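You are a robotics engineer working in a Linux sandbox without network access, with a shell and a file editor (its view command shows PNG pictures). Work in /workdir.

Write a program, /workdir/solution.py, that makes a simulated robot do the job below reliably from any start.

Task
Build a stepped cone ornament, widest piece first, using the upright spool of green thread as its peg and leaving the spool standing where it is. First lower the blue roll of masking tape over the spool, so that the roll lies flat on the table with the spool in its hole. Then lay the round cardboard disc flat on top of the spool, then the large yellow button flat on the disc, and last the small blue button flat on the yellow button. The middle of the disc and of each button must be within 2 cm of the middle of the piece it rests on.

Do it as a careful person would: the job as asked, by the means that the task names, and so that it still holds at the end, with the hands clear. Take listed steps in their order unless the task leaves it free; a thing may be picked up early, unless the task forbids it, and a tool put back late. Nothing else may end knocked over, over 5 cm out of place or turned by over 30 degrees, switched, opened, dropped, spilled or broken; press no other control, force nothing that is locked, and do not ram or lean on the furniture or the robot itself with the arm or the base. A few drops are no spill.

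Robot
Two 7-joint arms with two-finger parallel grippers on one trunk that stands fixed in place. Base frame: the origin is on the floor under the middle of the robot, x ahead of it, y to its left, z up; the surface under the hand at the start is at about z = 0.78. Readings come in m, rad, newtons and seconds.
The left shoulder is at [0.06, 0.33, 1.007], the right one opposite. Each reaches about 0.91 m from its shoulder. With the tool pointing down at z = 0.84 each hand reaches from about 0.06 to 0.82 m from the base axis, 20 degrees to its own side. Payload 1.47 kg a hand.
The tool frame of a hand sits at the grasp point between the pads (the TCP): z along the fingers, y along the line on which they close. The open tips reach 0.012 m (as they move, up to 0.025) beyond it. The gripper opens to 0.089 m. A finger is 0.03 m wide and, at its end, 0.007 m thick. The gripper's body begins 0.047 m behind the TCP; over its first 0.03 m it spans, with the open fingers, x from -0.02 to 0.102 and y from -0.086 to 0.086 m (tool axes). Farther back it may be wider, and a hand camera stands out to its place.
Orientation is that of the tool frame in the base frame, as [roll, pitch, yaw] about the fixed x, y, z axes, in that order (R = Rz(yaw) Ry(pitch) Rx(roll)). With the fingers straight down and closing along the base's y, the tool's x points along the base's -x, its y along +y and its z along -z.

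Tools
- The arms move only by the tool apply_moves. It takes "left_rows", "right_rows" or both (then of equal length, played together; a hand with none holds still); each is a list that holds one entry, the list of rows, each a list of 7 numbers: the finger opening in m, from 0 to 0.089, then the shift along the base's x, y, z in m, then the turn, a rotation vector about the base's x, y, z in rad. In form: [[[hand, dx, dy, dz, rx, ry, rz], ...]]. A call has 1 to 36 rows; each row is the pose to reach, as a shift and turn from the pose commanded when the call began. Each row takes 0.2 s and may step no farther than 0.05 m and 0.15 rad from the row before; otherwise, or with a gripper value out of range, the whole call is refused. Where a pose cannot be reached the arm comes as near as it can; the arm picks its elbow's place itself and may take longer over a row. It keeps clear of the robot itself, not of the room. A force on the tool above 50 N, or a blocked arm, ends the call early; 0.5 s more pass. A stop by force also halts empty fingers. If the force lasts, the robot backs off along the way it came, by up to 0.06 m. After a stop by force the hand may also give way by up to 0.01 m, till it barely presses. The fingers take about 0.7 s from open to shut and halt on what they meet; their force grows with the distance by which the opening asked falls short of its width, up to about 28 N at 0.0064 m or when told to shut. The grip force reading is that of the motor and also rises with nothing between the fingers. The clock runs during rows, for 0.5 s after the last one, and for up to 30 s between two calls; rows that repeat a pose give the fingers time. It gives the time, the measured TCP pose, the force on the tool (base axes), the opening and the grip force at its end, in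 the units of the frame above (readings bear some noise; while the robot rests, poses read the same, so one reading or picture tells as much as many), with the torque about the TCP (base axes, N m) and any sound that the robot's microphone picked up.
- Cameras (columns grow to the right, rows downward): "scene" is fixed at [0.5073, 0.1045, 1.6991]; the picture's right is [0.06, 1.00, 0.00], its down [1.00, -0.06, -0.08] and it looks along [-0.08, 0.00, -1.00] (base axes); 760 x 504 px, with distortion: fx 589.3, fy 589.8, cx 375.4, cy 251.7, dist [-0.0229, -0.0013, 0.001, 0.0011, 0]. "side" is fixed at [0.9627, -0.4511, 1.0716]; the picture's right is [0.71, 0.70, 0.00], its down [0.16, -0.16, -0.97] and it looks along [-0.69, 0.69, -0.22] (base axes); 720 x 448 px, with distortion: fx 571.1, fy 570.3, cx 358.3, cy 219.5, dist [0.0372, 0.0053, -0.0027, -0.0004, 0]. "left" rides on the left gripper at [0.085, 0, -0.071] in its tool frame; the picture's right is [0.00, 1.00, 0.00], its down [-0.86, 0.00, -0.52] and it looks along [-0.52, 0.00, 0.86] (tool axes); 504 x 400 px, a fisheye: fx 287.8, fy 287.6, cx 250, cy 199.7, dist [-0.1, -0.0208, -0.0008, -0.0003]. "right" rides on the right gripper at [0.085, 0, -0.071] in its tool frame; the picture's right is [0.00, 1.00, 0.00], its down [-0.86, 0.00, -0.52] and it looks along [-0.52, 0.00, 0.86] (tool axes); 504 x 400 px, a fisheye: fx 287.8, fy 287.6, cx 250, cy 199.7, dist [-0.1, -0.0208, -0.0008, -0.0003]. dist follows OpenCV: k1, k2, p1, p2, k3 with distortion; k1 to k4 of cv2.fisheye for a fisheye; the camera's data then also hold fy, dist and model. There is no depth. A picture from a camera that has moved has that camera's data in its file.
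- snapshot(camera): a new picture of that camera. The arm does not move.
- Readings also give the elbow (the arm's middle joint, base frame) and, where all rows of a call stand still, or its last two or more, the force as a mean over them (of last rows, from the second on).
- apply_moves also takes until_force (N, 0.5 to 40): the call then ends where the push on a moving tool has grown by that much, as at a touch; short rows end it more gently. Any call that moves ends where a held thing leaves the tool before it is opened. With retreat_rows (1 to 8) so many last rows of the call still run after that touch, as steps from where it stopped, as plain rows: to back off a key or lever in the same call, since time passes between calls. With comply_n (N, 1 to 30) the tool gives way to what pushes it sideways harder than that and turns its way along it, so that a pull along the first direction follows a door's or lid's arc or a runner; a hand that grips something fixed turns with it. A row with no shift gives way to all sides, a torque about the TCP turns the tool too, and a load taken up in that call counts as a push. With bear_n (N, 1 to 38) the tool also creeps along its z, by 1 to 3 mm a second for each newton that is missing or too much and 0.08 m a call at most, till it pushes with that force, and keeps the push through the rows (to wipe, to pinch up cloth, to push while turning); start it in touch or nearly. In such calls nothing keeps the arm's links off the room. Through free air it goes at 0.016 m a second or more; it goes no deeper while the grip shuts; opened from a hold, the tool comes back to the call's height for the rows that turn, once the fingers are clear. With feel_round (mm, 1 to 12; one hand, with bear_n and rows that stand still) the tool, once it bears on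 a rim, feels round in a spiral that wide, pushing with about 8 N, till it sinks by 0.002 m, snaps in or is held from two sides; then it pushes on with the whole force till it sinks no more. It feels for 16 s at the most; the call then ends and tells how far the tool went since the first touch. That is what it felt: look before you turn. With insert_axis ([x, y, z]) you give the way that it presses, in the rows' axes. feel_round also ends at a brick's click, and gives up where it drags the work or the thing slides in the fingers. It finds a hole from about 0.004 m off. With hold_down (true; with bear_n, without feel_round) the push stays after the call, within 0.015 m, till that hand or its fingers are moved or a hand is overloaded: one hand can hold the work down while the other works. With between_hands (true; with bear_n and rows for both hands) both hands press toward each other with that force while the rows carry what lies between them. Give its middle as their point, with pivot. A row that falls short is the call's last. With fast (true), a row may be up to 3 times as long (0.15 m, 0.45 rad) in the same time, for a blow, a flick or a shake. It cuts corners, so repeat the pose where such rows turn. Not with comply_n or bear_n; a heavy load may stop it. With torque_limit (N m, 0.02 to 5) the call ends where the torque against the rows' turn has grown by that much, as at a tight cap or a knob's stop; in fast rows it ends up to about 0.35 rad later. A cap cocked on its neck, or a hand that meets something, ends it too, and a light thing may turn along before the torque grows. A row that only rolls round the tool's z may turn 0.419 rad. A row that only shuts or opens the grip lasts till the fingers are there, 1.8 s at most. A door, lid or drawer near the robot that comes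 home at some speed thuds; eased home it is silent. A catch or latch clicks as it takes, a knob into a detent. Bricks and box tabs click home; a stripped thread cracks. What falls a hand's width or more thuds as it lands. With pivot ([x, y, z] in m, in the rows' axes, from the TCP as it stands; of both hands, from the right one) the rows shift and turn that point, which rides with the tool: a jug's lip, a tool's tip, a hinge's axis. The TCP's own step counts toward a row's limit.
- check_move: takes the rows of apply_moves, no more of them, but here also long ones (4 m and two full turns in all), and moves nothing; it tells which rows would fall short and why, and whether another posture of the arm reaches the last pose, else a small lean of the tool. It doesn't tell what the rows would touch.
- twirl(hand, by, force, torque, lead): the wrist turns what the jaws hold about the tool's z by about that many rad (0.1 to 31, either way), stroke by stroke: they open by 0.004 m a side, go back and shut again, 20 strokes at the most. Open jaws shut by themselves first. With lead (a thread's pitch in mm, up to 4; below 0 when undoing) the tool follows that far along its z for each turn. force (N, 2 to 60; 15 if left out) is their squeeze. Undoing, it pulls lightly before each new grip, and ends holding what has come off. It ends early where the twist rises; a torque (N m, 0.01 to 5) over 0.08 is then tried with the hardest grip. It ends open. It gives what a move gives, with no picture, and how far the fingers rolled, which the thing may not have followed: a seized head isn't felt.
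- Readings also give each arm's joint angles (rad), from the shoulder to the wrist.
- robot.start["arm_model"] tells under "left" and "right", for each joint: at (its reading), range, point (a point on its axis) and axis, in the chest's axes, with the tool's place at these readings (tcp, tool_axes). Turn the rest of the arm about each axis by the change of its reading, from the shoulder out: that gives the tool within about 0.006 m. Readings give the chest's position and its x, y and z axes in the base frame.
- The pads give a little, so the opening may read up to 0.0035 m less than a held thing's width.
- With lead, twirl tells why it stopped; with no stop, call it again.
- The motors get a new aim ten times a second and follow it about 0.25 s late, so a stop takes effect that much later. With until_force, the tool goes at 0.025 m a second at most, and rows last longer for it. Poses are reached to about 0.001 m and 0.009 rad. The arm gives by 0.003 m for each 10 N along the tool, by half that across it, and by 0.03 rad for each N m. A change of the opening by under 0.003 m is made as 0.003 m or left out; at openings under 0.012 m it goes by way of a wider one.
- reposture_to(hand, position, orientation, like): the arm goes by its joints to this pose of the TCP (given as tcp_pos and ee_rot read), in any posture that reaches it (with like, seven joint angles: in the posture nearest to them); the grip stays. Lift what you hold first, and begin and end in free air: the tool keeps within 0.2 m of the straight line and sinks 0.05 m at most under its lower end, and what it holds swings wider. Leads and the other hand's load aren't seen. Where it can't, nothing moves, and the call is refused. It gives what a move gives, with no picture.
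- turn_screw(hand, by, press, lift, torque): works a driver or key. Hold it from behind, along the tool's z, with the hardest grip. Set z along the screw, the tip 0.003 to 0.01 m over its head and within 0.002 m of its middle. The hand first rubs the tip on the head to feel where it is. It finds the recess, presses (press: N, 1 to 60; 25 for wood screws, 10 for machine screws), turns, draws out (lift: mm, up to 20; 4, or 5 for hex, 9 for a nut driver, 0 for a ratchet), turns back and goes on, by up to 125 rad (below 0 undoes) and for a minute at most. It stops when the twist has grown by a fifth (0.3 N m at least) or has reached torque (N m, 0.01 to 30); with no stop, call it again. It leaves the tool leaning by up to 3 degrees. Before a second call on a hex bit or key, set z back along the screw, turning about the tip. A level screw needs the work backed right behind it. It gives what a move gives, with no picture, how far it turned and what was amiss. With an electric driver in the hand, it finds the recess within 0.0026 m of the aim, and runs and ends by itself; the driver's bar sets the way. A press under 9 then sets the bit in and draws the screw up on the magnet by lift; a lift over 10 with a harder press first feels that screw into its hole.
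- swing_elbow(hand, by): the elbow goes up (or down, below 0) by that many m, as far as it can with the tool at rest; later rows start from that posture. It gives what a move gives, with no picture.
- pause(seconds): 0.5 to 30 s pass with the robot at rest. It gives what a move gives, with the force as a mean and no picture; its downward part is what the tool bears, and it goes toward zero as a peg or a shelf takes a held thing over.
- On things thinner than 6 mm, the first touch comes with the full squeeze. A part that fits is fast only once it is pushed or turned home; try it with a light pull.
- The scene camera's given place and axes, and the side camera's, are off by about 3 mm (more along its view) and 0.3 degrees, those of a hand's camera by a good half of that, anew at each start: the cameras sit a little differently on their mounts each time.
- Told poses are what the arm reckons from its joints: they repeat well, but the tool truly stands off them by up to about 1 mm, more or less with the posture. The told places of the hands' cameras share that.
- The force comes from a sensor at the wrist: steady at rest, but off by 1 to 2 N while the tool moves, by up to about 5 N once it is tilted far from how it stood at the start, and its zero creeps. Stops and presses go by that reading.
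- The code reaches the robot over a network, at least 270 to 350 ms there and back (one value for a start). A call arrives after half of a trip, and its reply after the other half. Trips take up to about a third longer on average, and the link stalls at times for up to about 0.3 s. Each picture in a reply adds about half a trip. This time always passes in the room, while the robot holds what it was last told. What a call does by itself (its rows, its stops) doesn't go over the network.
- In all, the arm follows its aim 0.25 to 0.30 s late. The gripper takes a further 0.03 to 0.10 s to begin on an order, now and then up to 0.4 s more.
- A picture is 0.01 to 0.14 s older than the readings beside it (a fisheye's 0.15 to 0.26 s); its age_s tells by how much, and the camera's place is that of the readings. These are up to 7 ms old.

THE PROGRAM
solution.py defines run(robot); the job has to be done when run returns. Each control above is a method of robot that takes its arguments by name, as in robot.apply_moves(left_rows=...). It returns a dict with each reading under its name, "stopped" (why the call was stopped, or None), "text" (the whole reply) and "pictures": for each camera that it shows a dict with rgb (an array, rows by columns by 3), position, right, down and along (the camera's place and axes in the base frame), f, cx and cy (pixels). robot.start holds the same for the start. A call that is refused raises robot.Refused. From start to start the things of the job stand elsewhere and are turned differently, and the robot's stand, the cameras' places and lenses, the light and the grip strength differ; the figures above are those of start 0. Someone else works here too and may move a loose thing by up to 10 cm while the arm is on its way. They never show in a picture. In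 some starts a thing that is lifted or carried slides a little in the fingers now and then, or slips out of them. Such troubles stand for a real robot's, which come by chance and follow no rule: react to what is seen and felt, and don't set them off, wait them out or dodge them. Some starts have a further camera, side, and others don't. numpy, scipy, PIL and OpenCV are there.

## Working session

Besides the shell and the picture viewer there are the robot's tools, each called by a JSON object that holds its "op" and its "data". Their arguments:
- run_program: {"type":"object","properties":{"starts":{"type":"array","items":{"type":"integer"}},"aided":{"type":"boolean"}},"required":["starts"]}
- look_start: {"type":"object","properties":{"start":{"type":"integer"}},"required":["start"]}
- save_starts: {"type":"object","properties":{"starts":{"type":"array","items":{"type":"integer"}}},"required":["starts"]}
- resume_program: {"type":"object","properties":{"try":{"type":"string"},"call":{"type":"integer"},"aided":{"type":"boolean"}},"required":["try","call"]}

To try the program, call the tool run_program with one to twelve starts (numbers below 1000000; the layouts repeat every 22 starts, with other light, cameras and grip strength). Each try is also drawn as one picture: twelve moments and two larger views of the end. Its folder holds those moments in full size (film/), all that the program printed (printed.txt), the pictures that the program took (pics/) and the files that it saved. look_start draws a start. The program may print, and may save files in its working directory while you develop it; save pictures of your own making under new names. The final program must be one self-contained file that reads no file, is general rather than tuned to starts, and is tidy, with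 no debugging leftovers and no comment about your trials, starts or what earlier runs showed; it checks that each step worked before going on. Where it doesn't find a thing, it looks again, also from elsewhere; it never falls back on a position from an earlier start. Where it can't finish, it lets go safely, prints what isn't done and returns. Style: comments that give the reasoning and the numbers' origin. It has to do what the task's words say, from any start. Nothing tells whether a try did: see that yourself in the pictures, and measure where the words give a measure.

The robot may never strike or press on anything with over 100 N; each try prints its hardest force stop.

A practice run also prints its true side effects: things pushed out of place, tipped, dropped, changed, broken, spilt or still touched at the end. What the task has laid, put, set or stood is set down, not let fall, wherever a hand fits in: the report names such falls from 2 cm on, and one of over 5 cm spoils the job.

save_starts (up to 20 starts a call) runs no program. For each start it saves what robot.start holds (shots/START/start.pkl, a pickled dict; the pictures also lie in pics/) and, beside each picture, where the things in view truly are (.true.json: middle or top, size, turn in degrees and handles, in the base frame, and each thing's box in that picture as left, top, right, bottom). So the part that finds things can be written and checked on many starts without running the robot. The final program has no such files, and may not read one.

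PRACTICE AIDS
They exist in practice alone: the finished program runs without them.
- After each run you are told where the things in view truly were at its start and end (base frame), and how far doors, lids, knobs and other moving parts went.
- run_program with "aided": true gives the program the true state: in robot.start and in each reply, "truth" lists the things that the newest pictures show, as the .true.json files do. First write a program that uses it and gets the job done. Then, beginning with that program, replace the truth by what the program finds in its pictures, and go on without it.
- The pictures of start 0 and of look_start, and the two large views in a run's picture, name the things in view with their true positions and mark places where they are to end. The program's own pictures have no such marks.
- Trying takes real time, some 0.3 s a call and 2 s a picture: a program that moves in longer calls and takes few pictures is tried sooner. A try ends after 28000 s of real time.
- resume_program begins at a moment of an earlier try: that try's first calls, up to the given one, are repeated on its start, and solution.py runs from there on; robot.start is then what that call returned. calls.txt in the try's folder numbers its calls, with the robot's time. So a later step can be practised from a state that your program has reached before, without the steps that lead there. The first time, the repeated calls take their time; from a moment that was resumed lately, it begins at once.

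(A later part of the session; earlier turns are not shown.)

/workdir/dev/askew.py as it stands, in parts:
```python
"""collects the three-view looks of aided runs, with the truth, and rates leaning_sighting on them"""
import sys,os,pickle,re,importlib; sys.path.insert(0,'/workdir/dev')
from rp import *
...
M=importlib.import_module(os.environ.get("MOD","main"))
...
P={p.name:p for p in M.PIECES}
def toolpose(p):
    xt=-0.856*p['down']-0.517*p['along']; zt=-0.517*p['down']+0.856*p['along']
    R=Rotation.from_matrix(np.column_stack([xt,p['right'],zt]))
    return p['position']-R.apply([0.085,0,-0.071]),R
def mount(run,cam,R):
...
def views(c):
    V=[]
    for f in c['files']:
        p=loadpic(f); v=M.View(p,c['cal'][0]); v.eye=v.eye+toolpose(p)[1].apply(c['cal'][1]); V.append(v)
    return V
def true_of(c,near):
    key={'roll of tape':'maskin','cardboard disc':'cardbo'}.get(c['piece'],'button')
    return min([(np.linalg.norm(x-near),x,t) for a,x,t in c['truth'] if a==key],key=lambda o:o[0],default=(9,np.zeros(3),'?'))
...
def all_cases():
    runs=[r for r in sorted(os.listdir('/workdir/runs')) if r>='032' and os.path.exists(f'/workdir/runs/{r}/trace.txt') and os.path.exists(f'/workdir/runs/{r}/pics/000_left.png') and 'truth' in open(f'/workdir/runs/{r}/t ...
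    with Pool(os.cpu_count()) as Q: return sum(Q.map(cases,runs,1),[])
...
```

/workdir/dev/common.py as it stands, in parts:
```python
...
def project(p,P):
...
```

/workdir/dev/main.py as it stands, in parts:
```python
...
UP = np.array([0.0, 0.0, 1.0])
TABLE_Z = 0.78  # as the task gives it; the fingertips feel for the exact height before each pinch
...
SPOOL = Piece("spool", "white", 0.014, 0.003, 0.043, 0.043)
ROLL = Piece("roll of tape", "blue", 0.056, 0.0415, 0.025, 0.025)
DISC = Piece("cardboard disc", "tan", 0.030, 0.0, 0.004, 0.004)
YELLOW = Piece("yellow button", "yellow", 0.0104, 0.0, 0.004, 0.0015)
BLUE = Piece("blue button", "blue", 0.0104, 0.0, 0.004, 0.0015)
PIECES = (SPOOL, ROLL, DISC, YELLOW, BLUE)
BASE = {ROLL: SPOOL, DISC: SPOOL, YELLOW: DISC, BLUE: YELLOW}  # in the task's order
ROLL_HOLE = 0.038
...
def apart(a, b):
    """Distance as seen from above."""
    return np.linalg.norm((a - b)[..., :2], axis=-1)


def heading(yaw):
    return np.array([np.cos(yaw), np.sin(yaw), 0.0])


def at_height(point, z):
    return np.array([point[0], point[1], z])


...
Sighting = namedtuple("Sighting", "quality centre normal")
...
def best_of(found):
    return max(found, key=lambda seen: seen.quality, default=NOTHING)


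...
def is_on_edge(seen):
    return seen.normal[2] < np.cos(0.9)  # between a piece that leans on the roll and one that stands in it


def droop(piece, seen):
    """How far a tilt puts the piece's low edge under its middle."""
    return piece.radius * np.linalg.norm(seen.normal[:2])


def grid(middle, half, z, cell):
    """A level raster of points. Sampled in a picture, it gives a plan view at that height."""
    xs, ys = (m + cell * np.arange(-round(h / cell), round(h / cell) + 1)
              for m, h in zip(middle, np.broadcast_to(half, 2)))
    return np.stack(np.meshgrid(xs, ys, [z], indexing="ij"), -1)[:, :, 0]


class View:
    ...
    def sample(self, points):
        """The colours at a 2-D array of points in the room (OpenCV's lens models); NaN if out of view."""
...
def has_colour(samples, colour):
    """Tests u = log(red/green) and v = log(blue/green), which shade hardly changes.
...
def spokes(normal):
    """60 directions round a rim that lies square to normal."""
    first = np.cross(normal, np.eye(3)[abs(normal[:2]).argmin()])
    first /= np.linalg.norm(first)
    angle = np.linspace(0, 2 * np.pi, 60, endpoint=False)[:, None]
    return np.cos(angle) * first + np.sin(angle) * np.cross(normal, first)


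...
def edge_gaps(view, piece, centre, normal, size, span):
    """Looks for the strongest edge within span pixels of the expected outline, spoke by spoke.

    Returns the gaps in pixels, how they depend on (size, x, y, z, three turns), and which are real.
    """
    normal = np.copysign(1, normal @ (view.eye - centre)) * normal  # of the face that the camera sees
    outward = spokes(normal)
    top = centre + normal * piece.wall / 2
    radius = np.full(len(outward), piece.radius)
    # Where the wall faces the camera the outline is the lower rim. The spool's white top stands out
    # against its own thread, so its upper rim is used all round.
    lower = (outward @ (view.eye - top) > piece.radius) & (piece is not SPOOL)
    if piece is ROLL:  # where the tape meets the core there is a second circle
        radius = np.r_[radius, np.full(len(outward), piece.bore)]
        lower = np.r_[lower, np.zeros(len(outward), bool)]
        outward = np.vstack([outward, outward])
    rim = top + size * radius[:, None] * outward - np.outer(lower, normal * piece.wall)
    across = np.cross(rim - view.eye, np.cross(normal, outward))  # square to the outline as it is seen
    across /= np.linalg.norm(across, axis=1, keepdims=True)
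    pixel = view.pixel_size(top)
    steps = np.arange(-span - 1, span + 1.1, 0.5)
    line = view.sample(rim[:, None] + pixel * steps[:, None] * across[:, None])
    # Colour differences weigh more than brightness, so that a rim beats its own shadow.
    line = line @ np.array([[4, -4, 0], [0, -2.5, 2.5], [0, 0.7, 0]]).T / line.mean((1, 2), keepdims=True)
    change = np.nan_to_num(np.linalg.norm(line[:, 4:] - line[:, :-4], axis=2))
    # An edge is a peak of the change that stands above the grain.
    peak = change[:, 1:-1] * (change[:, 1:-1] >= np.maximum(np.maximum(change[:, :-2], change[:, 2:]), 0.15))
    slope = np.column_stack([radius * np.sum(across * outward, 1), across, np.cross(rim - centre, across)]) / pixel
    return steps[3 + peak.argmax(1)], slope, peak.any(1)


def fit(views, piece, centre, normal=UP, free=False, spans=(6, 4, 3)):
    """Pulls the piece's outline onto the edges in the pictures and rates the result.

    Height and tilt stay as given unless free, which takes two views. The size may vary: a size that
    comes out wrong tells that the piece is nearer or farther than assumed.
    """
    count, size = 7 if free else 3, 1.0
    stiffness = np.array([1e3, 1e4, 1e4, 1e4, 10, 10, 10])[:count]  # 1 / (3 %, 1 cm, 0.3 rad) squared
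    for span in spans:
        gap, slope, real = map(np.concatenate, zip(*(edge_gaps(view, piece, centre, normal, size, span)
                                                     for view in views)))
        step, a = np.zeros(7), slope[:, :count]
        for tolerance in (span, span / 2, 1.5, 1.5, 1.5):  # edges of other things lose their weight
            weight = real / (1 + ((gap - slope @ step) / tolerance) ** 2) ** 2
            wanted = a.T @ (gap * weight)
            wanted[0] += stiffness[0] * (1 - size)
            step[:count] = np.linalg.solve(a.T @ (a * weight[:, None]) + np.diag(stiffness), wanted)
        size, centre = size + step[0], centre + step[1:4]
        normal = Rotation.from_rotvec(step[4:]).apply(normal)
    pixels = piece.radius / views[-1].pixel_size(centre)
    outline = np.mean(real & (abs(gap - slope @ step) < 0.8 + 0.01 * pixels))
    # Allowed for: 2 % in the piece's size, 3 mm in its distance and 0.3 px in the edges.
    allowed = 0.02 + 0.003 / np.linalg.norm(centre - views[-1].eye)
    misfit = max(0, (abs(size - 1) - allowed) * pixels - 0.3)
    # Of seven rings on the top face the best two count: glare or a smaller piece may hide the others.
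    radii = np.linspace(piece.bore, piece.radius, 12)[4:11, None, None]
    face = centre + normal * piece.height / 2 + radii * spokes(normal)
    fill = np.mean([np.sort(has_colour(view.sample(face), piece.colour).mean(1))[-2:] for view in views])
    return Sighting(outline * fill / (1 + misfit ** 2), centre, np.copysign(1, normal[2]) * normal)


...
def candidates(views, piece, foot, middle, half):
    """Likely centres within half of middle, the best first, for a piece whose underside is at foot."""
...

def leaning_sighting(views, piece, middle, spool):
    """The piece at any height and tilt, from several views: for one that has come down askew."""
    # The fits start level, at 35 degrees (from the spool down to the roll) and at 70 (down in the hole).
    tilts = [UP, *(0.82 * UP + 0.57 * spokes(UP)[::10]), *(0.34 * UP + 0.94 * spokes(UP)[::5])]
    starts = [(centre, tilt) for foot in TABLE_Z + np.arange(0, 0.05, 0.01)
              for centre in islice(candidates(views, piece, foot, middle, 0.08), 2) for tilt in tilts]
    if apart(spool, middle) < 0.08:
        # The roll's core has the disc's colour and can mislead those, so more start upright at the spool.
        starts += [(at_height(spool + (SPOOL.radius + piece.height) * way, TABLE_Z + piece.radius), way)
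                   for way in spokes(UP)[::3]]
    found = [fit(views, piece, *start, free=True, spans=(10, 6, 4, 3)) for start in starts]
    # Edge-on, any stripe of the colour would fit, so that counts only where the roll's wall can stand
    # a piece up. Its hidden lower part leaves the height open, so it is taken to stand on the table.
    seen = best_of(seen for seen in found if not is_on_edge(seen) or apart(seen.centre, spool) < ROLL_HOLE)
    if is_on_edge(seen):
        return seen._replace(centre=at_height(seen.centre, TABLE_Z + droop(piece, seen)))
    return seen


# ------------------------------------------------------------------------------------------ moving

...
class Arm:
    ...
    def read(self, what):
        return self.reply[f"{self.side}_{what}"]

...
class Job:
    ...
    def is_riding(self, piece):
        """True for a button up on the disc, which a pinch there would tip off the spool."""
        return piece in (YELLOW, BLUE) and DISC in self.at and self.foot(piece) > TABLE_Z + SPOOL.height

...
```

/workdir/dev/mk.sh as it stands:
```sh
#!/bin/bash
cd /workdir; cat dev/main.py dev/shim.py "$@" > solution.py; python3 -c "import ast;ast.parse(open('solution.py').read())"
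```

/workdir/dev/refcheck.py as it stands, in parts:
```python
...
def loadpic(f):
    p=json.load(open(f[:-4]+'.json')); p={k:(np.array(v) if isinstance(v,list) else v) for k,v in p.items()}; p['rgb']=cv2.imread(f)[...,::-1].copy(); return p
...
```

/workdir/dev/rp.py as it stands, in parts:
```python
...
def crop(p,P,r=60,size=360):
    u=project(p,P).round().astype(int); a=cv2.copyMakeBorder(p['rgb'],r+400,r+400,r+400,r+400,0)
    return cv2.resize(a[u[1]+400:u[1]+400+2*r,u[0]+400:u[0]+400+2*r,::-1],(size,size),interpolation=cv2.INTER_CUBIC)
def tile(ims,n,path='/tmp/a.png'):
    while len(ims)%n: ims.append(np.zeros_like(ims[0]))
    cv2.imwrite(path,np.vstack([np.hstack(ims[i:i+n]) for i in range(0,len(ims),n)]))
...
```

```bash
cd /workdir && for r in 044_start9:035_start9 045_start14:035_start14 046_start10:035_start10 047_start0:035_start0 039_start3:034_start3; do a=${r%:*}; b=${r#*:}; ls runs/$a/pics | head -3 | tr '\n' ' '; cp -n runs/$b/pics/000_* runs/$a/pics/; done; echo; python3 dev/askew.py | grep "^039\|^04"
```

```text
159_scene.json 159_scene.png 160_scene.json 139_scene.json 139_scene.png 140_scene.json 153_scene.json 153_scene.png 154_scene.json 120_scene.json 120_scene.png 121_scene.json 338_scene.json 338_scene.png 339_scene.json 
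039/3  #30  cardbo q0.76 t 90 true t90   err    1 z810 fromspool 16 fromguess 56 FOUND
039/3  #79  yellow q0.15 t 46 true t0    err  486 z782 fromspool 25 fromguess 478
039/3  #128 yellow q0.07 t 82 true t0    err   15 z782 fromspool 25 fromguess 25
039/3  #199 yellow q0.15 t 46 true t0    err  402 z782 fromspool 113 fromguess 404
044/9  #3   blue b q0.44 t 75 true t90   err   46 z791 fromspool 33 fromguess 9
044/9  #13  blue b q0.39 t 51 true t0    err   63 z829 fromspool 7 fromguess 44
044/9  #27  blue b q0.41 t 74 true t0    err   57 z829 fromspool 7 fromguess 55
044/9  #79  roll o q0.66 t  2 true t0    err    4 z792 fromspool 1 fromguess 1 FOUND
044/9  #102 blue b q0.31 t 45 true t90   err  170 z791 fromspool 33 fromguess 31
045/14 #3   blue b q0.41 t 28 true t90   err   35 z791 fromspool 30 fromguess 3
045/14 #15  blue b q0.37 t 32 true t0    err   50 z829 fromspool 2 fromguess 48
045/14 #28  blue b q0.41 t 31 true t90   err   29 z791 fromspool 30 fromguess 77
045/14 #71  blue b q0.55 t 30 true t90   err   89 z791 fromspool 28 fromguess 28 FALSE
045/14 #168 blue b q0.35 t 39 true t90   err   26 z791 fromspool 28 fromguess 89
045/14 #186 blue b q0.35 t 33 true t0    err   50 z829 fromspool 2 fromguess 52
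046/10 #79  blue b q0.35 t 34 true t0    err   49 z829 fromspool 2 fromguess 30
046/10 #93  blue b q0.47 t 44 true t180  err  236 z782 fromspool 29 fromguess 243 FALSE
046/10 #106 blue b q0.48 t 46 true t180  err  236 z782 fromspool 29 fromguess 260 FALSE
046/10 #122 blue b q0.47 t 45 true t180  err  236 z782 fromspool 29 fromguess 235 FALSE
046/10 #138 blue b q0.51 t 45 true t180  err  236 z782 fromspool 29 fromguess 235 FALSE
046/10 #154 blue b q0.45 t 46 true t180  err  236 z782 fromspool 29 fromguess 236 FALSE
046/10 #164 blue b q0.34 t 32 true t0    err   54 z829 fromspool 2 fromguess 51
046/10 #179 blue b q0.48 t 64 true t180  err   49 z782 fromspool 29 fromguess 19 FALSE
046/10 #188 blue b q0.34 t 39 true t180  err   34 z782 fromspool 29 fromguess 34
046/10 #202 blue b q0.48 t 44 true t180  err  236 z782 fromspool 29 fromguess 244 FALSE
046/10 #215 blue b q0.33 t 28 true t180  err   32 z782 fromspool 29 fromguess 34
046/10 #258 blue b q0.71 t  5 true t180  err    0 z782 fromspool 28 fromguess 28 FOUND
046/10 #267 blue b q0.85 t 10 true t180  err    1 z782 fromspool 28 fromguess 1 FOUND
047/0  #3   cardbo q0.57 t 69 true t75   err    3 z809 fromspool 20 fromguess 18 FOUND
```

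```bash
cd /workdir && cat > /tmp/t2.py <<'E'
import sys; sys.path.insert(0,'/workdir/dev')
from askew import *
want=[('044_start9',102),('045_start14',71),('046_start10',93),('046_start10',179),('034_start8',266)]
ims=[]
for c in all_cases():
    if (c['run'],c['ns'][0]) in want:
        for f in c['files']:
            im=loadpic(f)['rgb'][...,::-1].copy(); cv2.putText(im,f"{c['run']} {c['ns'][0]}",(5,20),0,0.6,(0,0,255),2); ims.append(im)
        V=views(c); piece=P[c['piece']]
        e,ctr,t=true_of(c,np.array([*c['guess'][:2],0.785]))
        F=[M.fit(V,piece,ctr,M.heading(a),free=True,spans=(6,4,3)) for a in np.radians(np.arange(0,180,15))]
        s=M.best_of(F); print(c['run'],c['ns'],ctr,round(s.quality,2),s.centre.round(4),s.normal.round(2),[round(float(M.fit([v],piece,s.centre,s.normal,spans=(3,)).quality),2) for v in V])
tile(ims,3)
E
python3 /tmp/t2.py
```

```text
034_start8 [266, 268, 270] [0.518 0.031 0.791] 0.36 [0.5173 0.0304 0.7923] [-0.43 -0.9   0.1 ] [0.46, 0.12, 0.95]
044_start9 [102, 104, 107] [ 0.662 -0.065  0.791] 0.52 [ 0.661  -0.0678  0.798 ] [ 0.33 -0.94  0.09] [0.22, 0.12, 0.97]
045_start14 [71, 73, 76] [0.669 0.105 0.791] 0.41 [0.6676 0.1057 0.7923] [-0.91  0.42  0.03] [0.17, 0.53, 0.72]
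046_start10 [93, 95, 98] [0.613 0.156 0.782] 0.14 [0.6132 0.1538 0.7826] [0.31 0.94 0.13] [0.15, 0.33, 0.0]
046_start10 [179, 181, 184] [0.613 0.156 0.782] 0.2 [0.6108 0.1564 0.7802] [0.94 0.06 0.33] [0.49, 0.19, 0.0]
```

View /tmp/a.png

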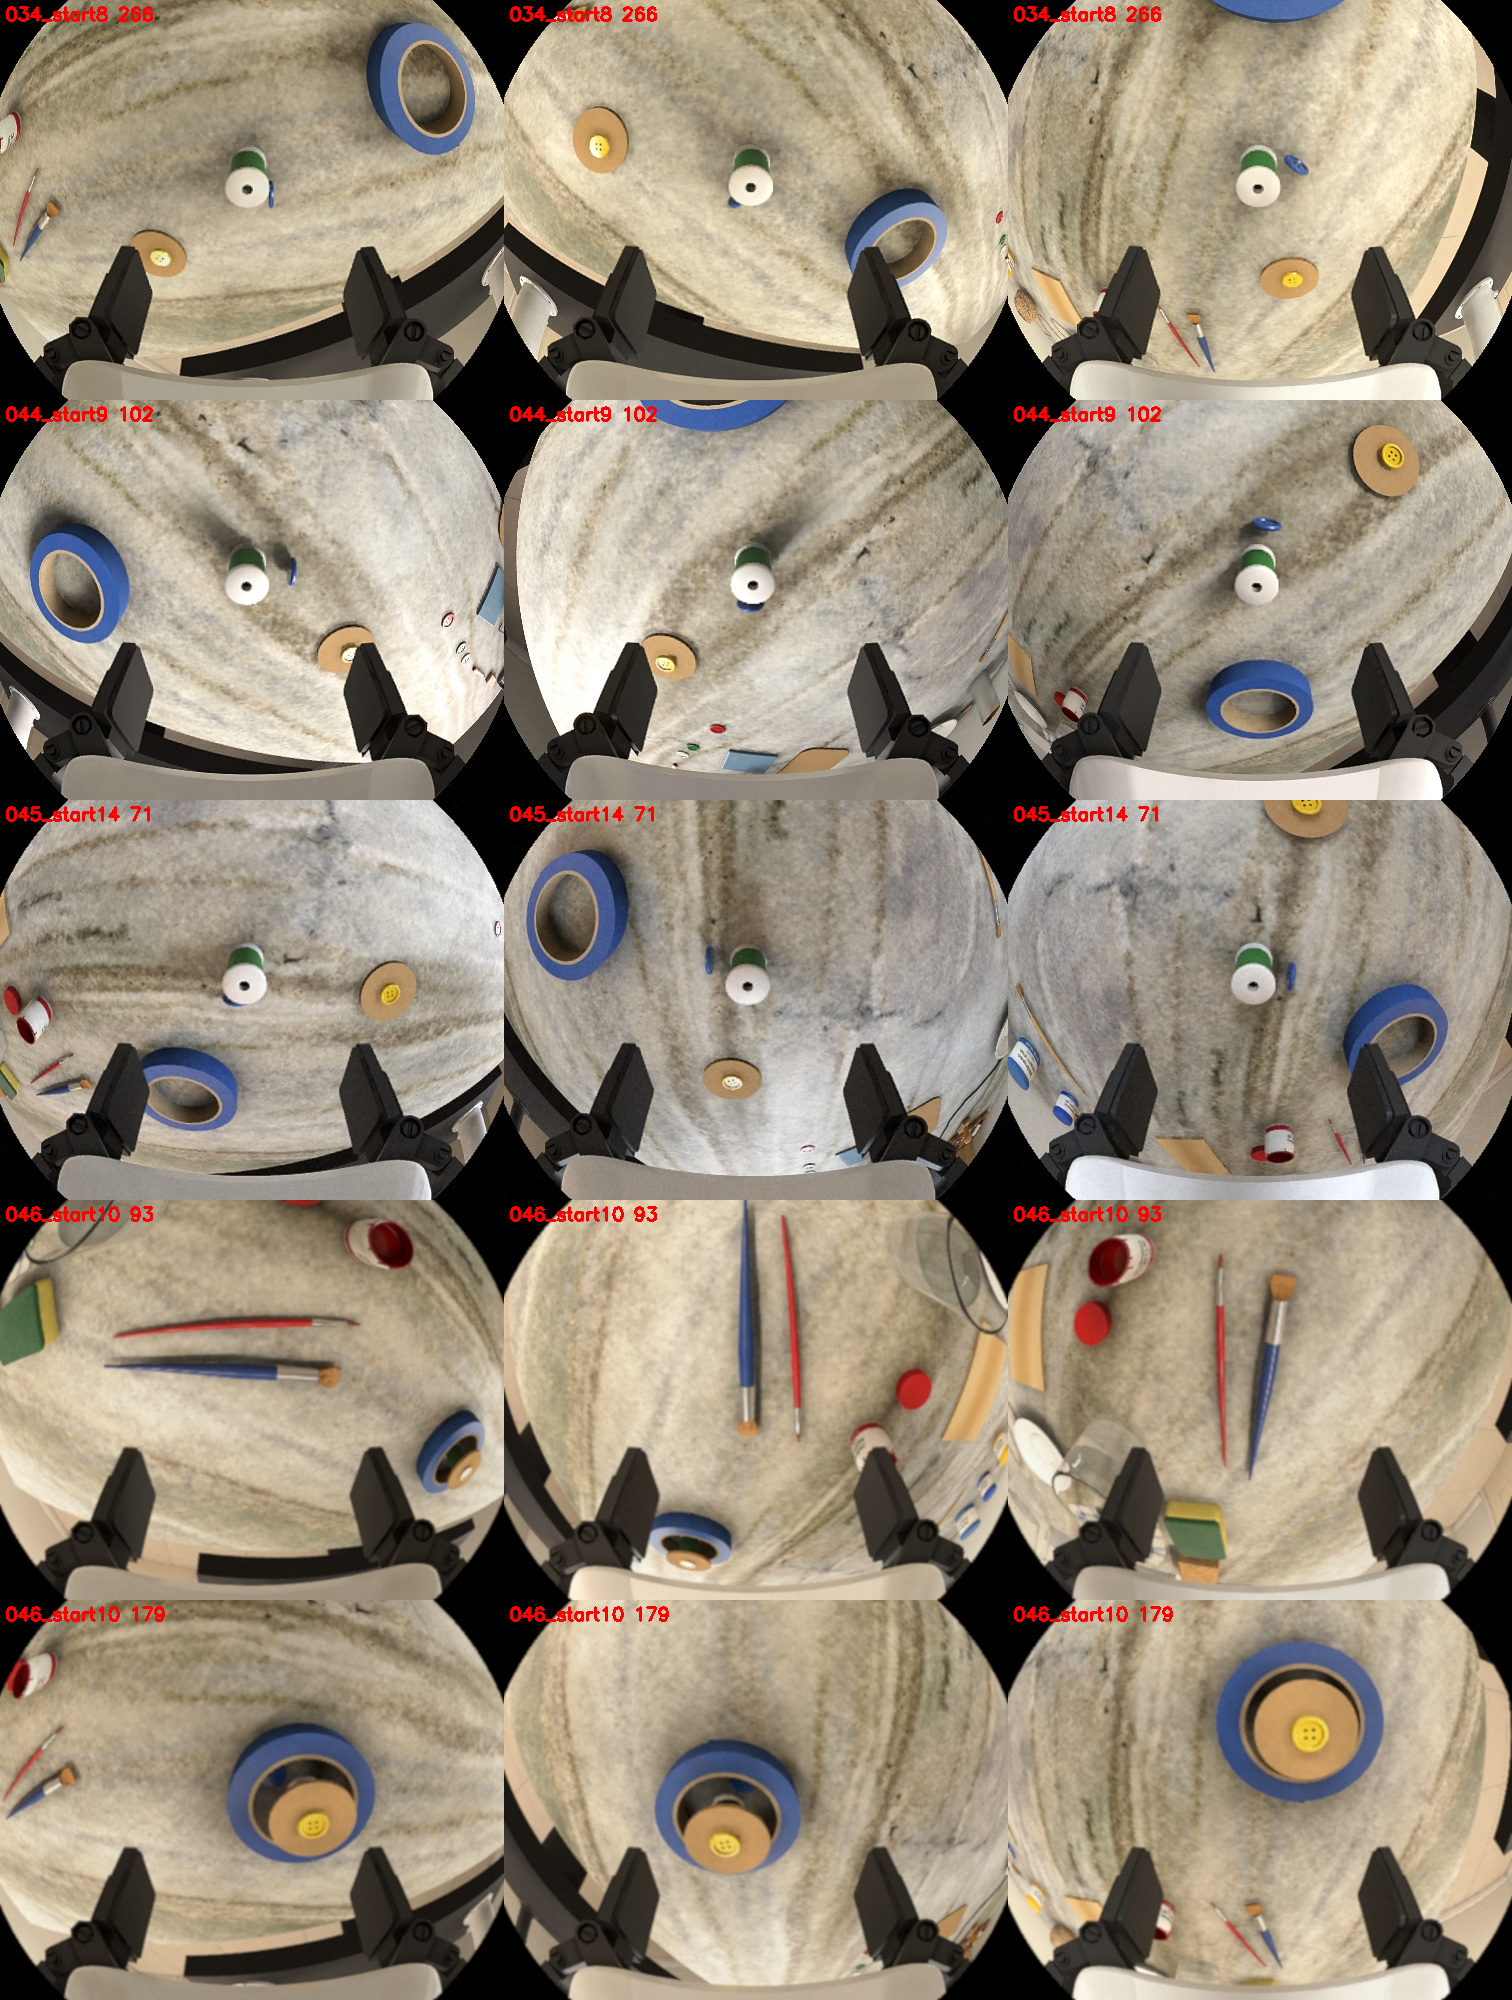

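```bash
cd /workdir && cp dev/main.py dev/main_v2b.py && python3 - <<'E'
p='dev/main.py'
s=open(p).read()
def rep(old,new):
    global s
    assert old in s, old
    s=s.replace(old,new)
rep('''    Returns the gaps in pixels, how they depend on (size, x, y, z, three turns), and which are real.
''','''    Returns the gaps in pixels, how they depend on (size, x, y, z, three turns), which are real, and
    where the piece's colour goes on beyond the outline.
''')
rep('''    across /= np.linalg.norm(across, axis=1, keepdims=True)
    pixel''','''    across /= np.linalg.norm(across, axis=1, keepdims=True)
    rim += (piece.height - piece.wall) / 2 * (across - outward)  # a rounded rim looks alike from all sides
    pixel''')
rep('''    # Colour differences weigh more than brightness''','''    beyond = has_colour(line[:, -1], piece.colour)
    # Colour differences weigh more than brightness''')
rep('''    return steps[3 + peak.argmax(1)], slope, peak.any(1)
''','''    return steps[3 + peak.argmax(1)], slope, peak.any(1), beyond
''')
rep('''        gap, slope, real = map(np.concatenate, zip(*(edge_gaps(view, piece, centre, normal, size, span)
                                                     for view in views)))
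''','''        edges = [edge_gaps(view, piece, centre, normal, size, span) for view in views]
        gap, slope, real, beyond = map(np.concatenate, zip(*edges))
''')
rep('''    outline = np.mean(real & (abs(gap - slope @ step) < 0.8 + 0.01 * pixels))
''','''    outline = np.reshape(real & (abs(gap - slope @ step) < 0.8 + 0.01 * pixels), (len(views), -1)).mean(1)
    if free:  # with so much freedom a part of any larger thing of that colour would fit, too
        outline *= 1 - beyond.reshape(len(views), -1).mean(1)
''')
rep('''    face = centre + normal * piece.height / 2 + radii * spokes(normal)
    fill = np.mean([np.sort(has_colour(view.sample(face), piece.colour).mean(1))[-2:] for view in views])
    return Sighting(outline * fill / (1 + misfit ** 2), centre, np.copysign(1, normal[2]) * normal)
''','''    face = centre + normal * piece.wall / 2 + radii * spokes(normal)
    fill = [np.sort(has_colour(view.sample(face), piece.colour).mean(1))[-2:].mean() for view in views]
    quality = np.sort(outline * fill)[-2:].mean()  # of three views, one may have the spool in the way
    return Sighting(quality / (1 + misfit ** 2), centre, np.copysign(1, normal[2]) * normal)
''')
rep('''        # The roll's core has the disc's colour and can mislead those, so more start upright at the spool.
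        starts += [(at_height(spool + (SPOOL.radius + piece.height) * way, TABLE_Z + piece.radius), way)
                   for way in spokes(UP)[::3]]
''','''        # The roll's colours can mislead those, so more start upright, at the spool and at the roll's wall.
        starts += [(at_height(spool + radius * way, TABLE_Z + piece.radius), way)
                   for radius in (0.018, 0.03) for way in spokes(UP)[::3]]
''')
rep('''    seen = best_of(seen for seen in found if not is_on_edge(seen) or apart(seen.centre, spool) < ROLL_HOLE)
''','''    seen = best_of(found)
''')
open(p,'w').write(s)
E
time python3 dev/askew.py
```

```text
033/1  #93  yellow q0.63 t 89 true t86   err    2 z791 fromspool 29 fromguess 55 FOUND
033/17 #75  cardbo q0.66 t 68 true t68   err    0 z808 fromspool 22 fromguess 21 FOUND
033/19 #93  cardbo q0.66 t 38 true t38   err    2 z824 fromspool 15 fromguess 17 FOUND
033/5  #73  cardbo q0.57 t 69 true t71   err    2 z809 fromspool 20 fromguess 19 FOUND
034/17 #67  cardbo q0.69 t 67 true t68   err    1 z808 fromspool 22 fromguess 21 FOUND
034/17 #157 blue b q0.28 t 35 true t0    err   38 z782 fromspool 25 fromguess 11
034/17 #165 blue b q0.24 t 70 true t0    err  451 z829 fromspool 1 fromguess 429
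034/19 #103 yellow q0.71 t 15 true t180  err    4 z782 fromspool 26 fromguess 4 FOUND
034/3  #158 blue b q0.33 t 76 true t54   err    3 z790 fromspool 25 fromguess 5
034/3  #166 blue b q0.25 t 75 true t49   err  396 z789 fromspool 32 fromguess 391
034/3  #174 blue b q0.50 t 90 true t49   err    5 z789 fromspool 32 fromguess 55 FALSE
034/3  #188 blue b q0.29 t 32 true t54   err   49 z790 fromspool 25 fromguess 43
034/3  #196 cardbo q0.44 t 90 true t90   err    1 z810 fromspool 16 fromguess 11
034/3  #222 cardbo q0.41 t 90 true t90   err    1 z810 fromspool 16 fromguess 58
034/3  #228 yellow q0.34 t 76 true t54   err    7 z790 fromspool 25 fromguess 19
034/3  #241 yellow q0.23 t 86 true t54   err  486 z790 fromspool 25 fromguess 479
034/3  #253 cardbo q0.43 t 90 true t90   err    1 z810 fromspool 16 fromguess 6
034/3  #279 cardbo q0.42 t 89 true t90   err    1 z810 fromspool 16 fromguess 55
034/8  #203 blue b q0.32 t 38 true t180  err   37 z829 fromspool 5 fromguess 28
034/8  #211 blue b q0.30 t 34 true t180  err   51 z829 fromspool 5 fromguess 38
034/8  #266 blue b q0.95 t 89 true t90   err    1 z791 fromspool 27 fromguess 28 FOUND
034/8  #354 blue b q0.25 t 88 true t180  err  459 z829 fromspool 3 fromguess 497
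034/8  #372 blue b q0.22 t 30 true t90   err   40 z791 fromspool 27 fromguess 25
035/10 #106 blue b q0.49 t 71 true t78   err   25 z815 fromspool 35 fromguess 3 FALSE
035/11 #84  blue b q0.27 t 83 true t0    err   36 z782 fromspool 27 fromguess 8
035/12 #86  blue b q0.47 t 81 true t0    err    9 z782 fromspool 24 fromguess 10 FALSE
035/14 #94  blue b q0.23 t 36 true t90   err   32 z791 fromspool 30 fromguess 3
035/2  #120 blue b q0.53 t 15 true t0    err    2 z829 fromspool 23 fromguess 1 FOUND
035/4  #64  yellow q0.59 t 41 true t0    err    2 z782 fromspool 25 fromguess 27 FOUND
035/4  #73  yellow q0.62 t 11 true t0    err    2 z782 fromspool 25 fromguess 41 FOUND
035/4  #208 blue b q0.28 t 32 true t180  err   48 z782 fromspool 27 fromguess 45
035/6  #94  blue b q0.21 t 61 true t180  err   50 z782 fromspool 27 fromguess 24
035/9  #111 blue b q0.31 t 85 true t90   err   33 z791 fromspool 33 fromguess 9
039/3  #30  cardbo q0.49 t 90 true t90   err    1 z810 fromspool 16 fromguess 56 FOUND
039/3  #79  yellow q0.34 t 51 true t0    err  486 z782 fromspool 25 fromguess 478
039/3  #128 yellow q0.10 t 75 true t0    err   15 z782 fromspool 25 fromguess 25
039/3  #199 yellow q0.36 t 51 true t0    err  403 z782 fromspool 113 fromguess 404
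044/9  #3   blue b q0.27 t 36 true t0    err   52 z829 fromspool 7 fromguess 25
044/9  #13  blue b q0.44 t 42 true t0    err   50 z829 fromspool 7 fromguess 44
044/9  #27  blue b q0.29 t 72 true t0    err   71 z829 fromspool 7 fromguess 55
044/9  #79  roll o q0.36 t  2 true t0    err    4 z792 fromspool 1 fromguess 1
044/9  #102 blue b q0.50 t 63 true t90   err    3 z791 fromspool 33 fromguess 31 FOUND
045/14 #3   blue b q0.34 t 39 true t0    err   40 z829 fromspool 2 fromguess 28
045/14 #15  blue b q0.29 t 29 true t90   err   30 z791 fromspool 30 fromguess 34
045/14 #28  blue b q0.45 t 57 true t90   err   26 z791 fromspool 30 fromguess 77 FALSE
045/14 #71  blue b q0.48 t 82 true t90   err    5 z791 fromspool 28 fromguess 28 FOUND
045/14 #168 blue b q0.24 t 68 true t90   err   34 z791 fromspool 28 fromguess 89
045/14 #186 blue b q0.60 t 87 true t90   err   10 z791 fromspool 28 fromguess 27 FALSE
046/10 #79  blue b q0.40 t 41 true t0    err   47 z829 fromspool 2 fromguess 30
046/10 #93  blue b q0.54 t 75 true t180  err  236 z782 fromspool 29 fromguess 243 FALSE
046/10 #106 blue b q0.47 t 72 true t180  err  236 z782 fromspool 29 fromguess 260 FALSE
046/10 #122 blue b q0.53 t 72 true t180  err  236 z782 fromspool 29 fromguess 235 FALSE
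046/10 #138 blue b q0.48 t 89 true t180  err  277 z782 fromspool 29 fromguess 235 FALSE
046/10 #154 blue b q0.48 t 72 true t180  err  236 z782 fromspool 29 fromguess 236 FALSE
046/10 #164 blue b q0.29 t 32 true t0    err   51 z829 fromspool 2 fromguess 51
046/10 #179 blue b q0.51 t 41 true t0    err   41 z829 fromspool 2 fromguess 46 FALSE
046/10 #188 blue b q0.30 t 80 true t0    err   66 z829 fromspool 2 fromguess 48
046/10 #202 blue b q0.50 t 73 true t180  err  236 z782 fromspool 29 fromguess 244 FALSE
046/10 #215 blue b q0.20 t 50 true t180  err   45 z782 fromspool 29 fromguess 34
046/10 #258 blue b q1.00 t  7 true t180  err    0 z782 fromspool 28 fromguess 28 FOUND
046/10 #267 blue b q1.00 t  5 true t180  err    0 z782 fromspool 28 fromguess 1 FOUND
047/0  #3   cardbo q0.52 t 69 true t75   err    3 z809 fromspool 20 fromguess 18 FOUND
real	0m49.021s
user	1m35.339s
sys	0m0.488s
```

```bash
cd /workdir && python3 - <<'E'
p='dev/main.py'
s=open(p).read()
def rep(old,new):
    global s
    assert old in s, old
    s=s.replace(old,new)
rep('''    outline = np.reshape(real & (abs(gap - slope @ step) < 0.8 + 0.01 * pixels), (len(views), -1)).mean(1)
    if free:  # with so much freedom a part of any larger thing of that colour would fit, too
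        outline *= 1 - beyond.reshape(len(views), -1).mean(1)
''','''    outline = np.mean(real & (abs(gap - slope @ step) < 0.8 + 0.01 * pixels))
    if free and piece in BUTTONS:  # else a part of some larger thing of that colour would fit, too
        outline *= 1 - beyond.mean()
''')
rep('''    fill = [np.sort(has_colour(view.sample(face), piece.colour).mean(1))[-2:].mean() for view in views]
    quality = np.sort(outline * fill)[-2:].mean()  # of three views, one may have the spool in the way
    return Sighting(quality / (1 + misfit ** 2), centre, np.copysign(1, normal[2]) * normal)
''','''    fill = np.mean([np.sort(has_colour(view.sample(face), piece.colour).mean(1))[-2:] for view in views])
    return Sighting(outline * fill / (1 + misfit ** 2), centre, np.copysign(1, normal[2]) * normal)
''')
rep('''PIECES = (SPOOL, ROLL, DISC, YELLOW, BLUE)
''','''BUTTONS = (YELLOW, BLUE)
PIECES = (SPOOL, ROLL, DISC, *BUTTONS)
''')
s=s.replace("piece in (YELLOW, BLUE)","piece in BUTTONS")
a=s.index('def leaning_sighting'); b=s.index('# ------------------------------------------------------------------------------------------ moving')
s=s[:a]+'''def upright_starts(views, piece, middle, spool):
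    """Centres and normals with which the piece may be standing on its edge."""
    z = TABLE_Z + piece.radius
    if piece is DISC and apart(spool, middle) < 0.08:  # in the roll it only fits close beside the spool
        yield from ((at_height(spool + 0.018 * way, z), way) for way in spokes(UP)[::3])
    if piece in BUTTONS:  # from above, each is a streak of its colour, as long as it is wide
        points = grid(middle, 0.08, z, 0.001)
        for view in views:
            mask = has_colour(view.sample(points), piece.colour).astype(np.uint8)
            for streak in cv2.findContours(mask, cv2.RETR_LIST, cv2.CHAIN_APPROX_NONE)[0]:
                (j, i), radius = cv2.minEnclosingCircle(streak)
                if abs(0.001 * radius - piece.radius) < 0.003:
                    yield from ((points[round(i), round(j)], way) for way in spokes(UP)[:30:3])


def leaning_sighting(views, piece, middle, spool):
    """The piece at any height and tilt, from several views: for one that has come down askew."""
    # The fits start level, at 35 degrees (from the spool down to the roll) and at 70 (down in the hole).
    tilts = [UP, *(0.82 * UP + 0.57 * spokes(UP)[::10]), *(0.34 * UP + 0.94 * spokes(UP)[::5])]
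    found = [fit(views, piece, *start, free=True) for start in upright_starts(views, piece, middle, spool)]
    for foot in TABLE_Z + np.arange(0, 0.05, 0.01):
        for centre in islice(candidates(views, piece, foot, middle, 0.08), 2):
            found += [fit(views, piece, centre, tilt, free=True, spans=(10, 6, 4, 3)) for tilt in tilts]
    seen = best_of(found)
    if is_on_edge(seen):  # its hidden lower part leaves the height open, so it is taken to be on the table
        return seen._replace(centre=at_height(seen.centre, TABLE_Z + droop(piece, seen)))
    return seen


'''+s[b:]
open(p,'w').write(s)
E
time python3 dev/askew.py
```

```text
033/1  #93  yellow q0.27 t 89 true t86   err    2 z791 fromspool 29 fromguess 55
033/17 #75  cardbo q0.71 t 68 true t68   err    0 z808 fromspool 22 fromguess 21 FOUND
033/19 #93  cardbo q0.62 t 38 true t38   err    2 z824 fromspool 15 fromguess 17 FOUND
033/5  #73  cardbo q0.59 t 69 true t71   err    2 z809 fromspool 20 fromguess 19 FOUND
034/17 #67  cardbo q0.79 t 67 true t68   err    1 z808 fromspool 22 fromguess 21 FOUND
034/17 #157 blue b q0.25 t 35 true t0    err   38 z782 fromspool 25 fromguess 11
034/17 #165 blue b q0.22 t 70 true t0    err  451 z829 fromspool 1 fromguess 429
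034/19 #103 yellow q0.61 t 16 true t180  err    4 z782 fromspool 26 fromguess 4 FOUND
034/3  #158 blue b q0.29 t 66 true t49   err    2 z789 fromspool 32 fromguess 2
034/3  #166 blue b q0.23 t 62 true t49   err  379 z789 fromspool 32 fromguess 391
034/3  #174 blue b q0.39 t 26 true t54   err   53 z790 fromspool 25 fromguess 53
034/3  #188 blue b q0.26 t 78 true t49   err    3 z789 fromspool 32 fromguess 50
034/3  #196 cardbo q0.56 t 87 true t90   err    2 z810 fromspool 16 fromguess 11 FOUND
034/3  #222 cardbo q0.67 t 90 true t90   err    1 z810 fromspool 16 fromguess 58 FOUND
034/3  #228 yellow q0.22 t 76 true t54   err    1 z790 fromspool 25 fromguess 19
034/3  #241 yellow q0.13 t 86 true t54   err  486 z790 fromspool 25 fromguess 479
034/3  #253 cardbo q0.80 t 90 true t90   err    1 z810 fromspool 16 fromguess 6 FOUND
034/3  #279 cardbo q0.54 t 89 true t90   err    1 z810 fromspool 16 fromguess 55 FOUND
034/8  #203 blue b q0.29 t 81 true t90   err    1 z791 fromspool 28 fromguess 36
034/8  #211 blue b q0.28 t 34 true t180  err   51 z829 fromspool 5 fromguess 38
034/8  #266 blue b q0.61 t 89 true t90   err    1 z791 fromspool 27 fromguess 28 FOUND
034/8  #354 blue b q0.21 t 70 true t180  err  447 z829 fromspool 3 fromguess 497
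034/8  #372 blue b q0.21 t 35 true t90   err   39 z791 fromspool 27 fromguess 25
035/10 #106 blue b q0.43 t 71 true t78   err   25 z815 fromspool 35 fromguess 3
035/11 #84  blue b q0.22 t 83 true t0    err   36 z782 fromspool 27 fromguess 8
035/12 #86  blue b q0.25 t 67 true t0    err    8 z782 fromspool 24 fromguess 10
035/14 #94  blue b q0.21 t 36 true t90   err   32 z791 fromspool 30 fromguess 3
035/2  #120 blue b q0.49 t 15 true t0    err    2 z829 fromspool 23 fromguess 1 FOUND
035/4  #64  yellow q0.28 t 41 true t0    err    2 z782 fromspool 25 fromguess 27
035/4  #73  yellow q0.50 t 11 true t0    err    2 z782 fromspool 25 fromguess 41 FOUND
035/4  #208 blue b q0.26 t 32 true t180  err   48 z782 fromspool 27 fromguess 45
035/6  #94  blue b q0.18 t 58 true t180  err   48 z782 fromspool 27 fromguess 24
035/9  #111 blue b q0.24 t 85 true t90   err   33 z791 fromspool 33 fromguess 9
039/3  #30  cardbo q0.75 t 90 true t90   err    1 z810 fromspool 16 fromguess 56 FOUND
039/3  #79  yellow q0.16 t 56 true t0    err  484 z782 fromspool 25 fromguess 478
039/3  #128 yellow q0.10 t 72 true t0    err    9 z782 fromspool 25 fromguess 25
039/3  #199 yellow q0.16 t 51 true t0    err  403 z782 fromspool 113 fromguess 404
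044/9  #3   blue b q0.19 t 29 true t90   err   26 z791 fromspool 33 fromguess 9
044/9  #13  blue b q0.32 t 42 true t0    err   50 z829 fromspool 7 fromguess 44
044/9  #27  blue b q0.23 t 37 true t0    err   57 z829 fromspool 7 fromguess 55
044/9  #79  roll o q0.66 t  2 true t0    err    4 z792 fromspool 1 fromguess 1 FOUND
044/9  #102 blue b q0.40 t 89 true t90   err    2 z791 fromspool 33 fromguess 31
045/14 #3   blue b q0.25 t 30 true t90   err   35 z791 fromspool 30 fromguess 3
045/14 #15  blue b q0.25 t 29 true t90   err   30 z791 fromspool 30 fromguess 34
045/14 #28  blue b q0.32 t 39 true t90   err   30 z791 fromspool 30 fromguess 77
045/14 #71  blue b q0.45 t 80 true t90   err    2 z791 fromspool 28 fromguess 28
045/14 #168 blue b q0.47 t 86 true t90   err    1 z791 fromspool 28 fromguess 89 FOUND
045/14 #186 blue b q0.37 t 86 true t90   err    3 z791 fromspool 28 fromguess 27
046/10 #79  blue b q0.28 t 40 true t0    err   52 z829 fromspool 2 fromguess 30
046/10 #93  blue b q0.45 t 48 true t180  err  236 z782 fromspool 29 fromguess 243 FALSE
046/10 #106 blue b q0.37 t 72 true t180  err  236 z782 fromspool 29 fromguess 260
046/10 #122 blue b q0.41 t 50 true t180  err  236 z782 fromspool 29 fromguess 235
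046/10 #138 blue b q0.43 t 50 true t180  err  237 z782 fromspool 29 fromguess 235
046/10 #154 blue b q0.40 t 68 true t180  err  237 z782 fromspool 29 fromguess 236
046/10 #164 blue b q0.26 t 32 true t0    err   51 z829 fromspool 2 fromguess 51
046/10 #179 blue b q0.32 t 38 true t0    err   51 z829 fromspool 2 fromguess 46
046/10 #188 blue b q0.25 t 80 true t0    err   66 z829 fromspool 2 fromguess 48
046/10 #202 blue b q0.40 t 73 true t180  err  236 z782 fromspool 29 fromguess 244
046/10 #215 blue b q0.17 t 53 true t180  err   60 z782 fromspool 29 fromguess 34
046/10 #258 blue b q0.71 t  6 true t180  err    0 z782 fromspool 28 fromguess 28 FOUND
046/10 #267 blue b q0.82 t  5 true t180  err    0 z782 fromspool 28 fromguess 1 FOUND
047/0  #3   cardbo q0.57 t 69 true t75   err    3 z809 fromspool 20 fromguess 18 FOUND
real	0m42.247s
user	1m21.724s
sys	0m0.441s
```

```bash
cd /workdir && cat > /tmp/t3.py <<'E'
import sys; sys.path.insert(0,'/workdir/dev')
from askew import *
want=[('044_start9',102),('045_start14',71),('046_start10',93),('034_start8',266)]
ims=[]
for c in all_cases():
    if (c['run'],c['ns'][0]) in want:
        V=views(c); piece=P[c['piece']]; spool=next((x for a,x,t in c['truth'] if a=='thread'),np.zeros(3))
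        s=M.leaning_sighting(V,piece,c['guess'],spool)
        s=M.fit(V,piece,s.centre,s.normal,free=True,spans=(3,3))
        print(c['run'],round(s.quality,2),s.centre.round(4),s.normal.round(2))
        for v,f in zip(V,c['files']):
            p=loadpic(f); p['position']=v.eye
            gap,slope,real,beyond=M.edge_gaps(v,piece,s.centre,s.normal,1.0,3)
            face=s.centre+np.linspace(0,piece.radius,12)[4:11,None,None]*M.spokes(s.normal)
            print('   real %.2f close %.2f beyond %.2f'%(real.mean(),(real&(abs(gap)<1)).mean(),beyond.mean()),M.has_colour(v.sample(face),piece.colour).mean(1).round(2))
            r=24; u=project(p,s.centre).round().astype(int); im=crop(p,s.centre,r,384)
            for q in project(p,s.centre+piece.radius*M.spokes(s.normal)): cv2.circle(im,tuple(((q-u+r+0.5)*8).astype(int).tolist()),1,(0,0,255),-1)
            ims.append(im)
tile(ims,3)
E
python3 /tmp/t3.py
```

```text
034_start8 0.6 [0.5172 0.0307 0.7916] [-0.51 -0.86  0.01]
   real 1.00 close 0.85 beyond 0.00 [1. 1. 1. 1. 1. 1. 1.]
   real 0.55 close 0.38 beyond 0.00 [0.   0.15 0.25 0.3  0.33 0.35 0.37]
   real 1.00 close 0.78 beyond 0.00 [1. 1. 1. 1. 1. 1. 1.]
044_start9 0.33 [ 0.6619 -0.0665  0.794 ] [ 0.32 -0.95  0.  ]
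   real 0.72 close 0.58 beyond 0.00 [0.72 0.72 0.72 0.73 0.73 0.75 0.63]
   real 0.67 close 0.08 beyond 0.00 [0.7  0.65 0.65 0.65 0.67 0.52 0.33]
   real 0.88 close 0.52 beyond 0.00 [1.   1.   1.   1.   1.   1.   0.88]
045_start14 0.36 [0.6669 0.1066 0.7883] [-0.89  0.42  0.16]
   real 0.55 close 0.18 beyond 0.00 [0.   0.   0.   0.   0.   0.13 0.18]
   real 1.00 close 0.48 beyond 0.00 [1.   1.   1.   1.   0.88 0.8  0.77]
   real 0.93 close 0.43 beyond 0.00 [1.   1.   1.   1.   1.   1.   0.88]
046_start10 0.4 [0.6687 0.3854 0.7948] [-0.75  0.    0.66]
   real 0.90 close 0.52 beyond 0.15 [1. 1. 1. 1. 1. 1. 1.]
   real 0.65 close 0.35 beyond 0.15 [1.   0.88 0.77 0.72 0.65 0.6  0.57]
   real 0.73 close 0.15 beyond 0.18 [1.   1.   1.   0.85 0.78 0.75 0.73]
```

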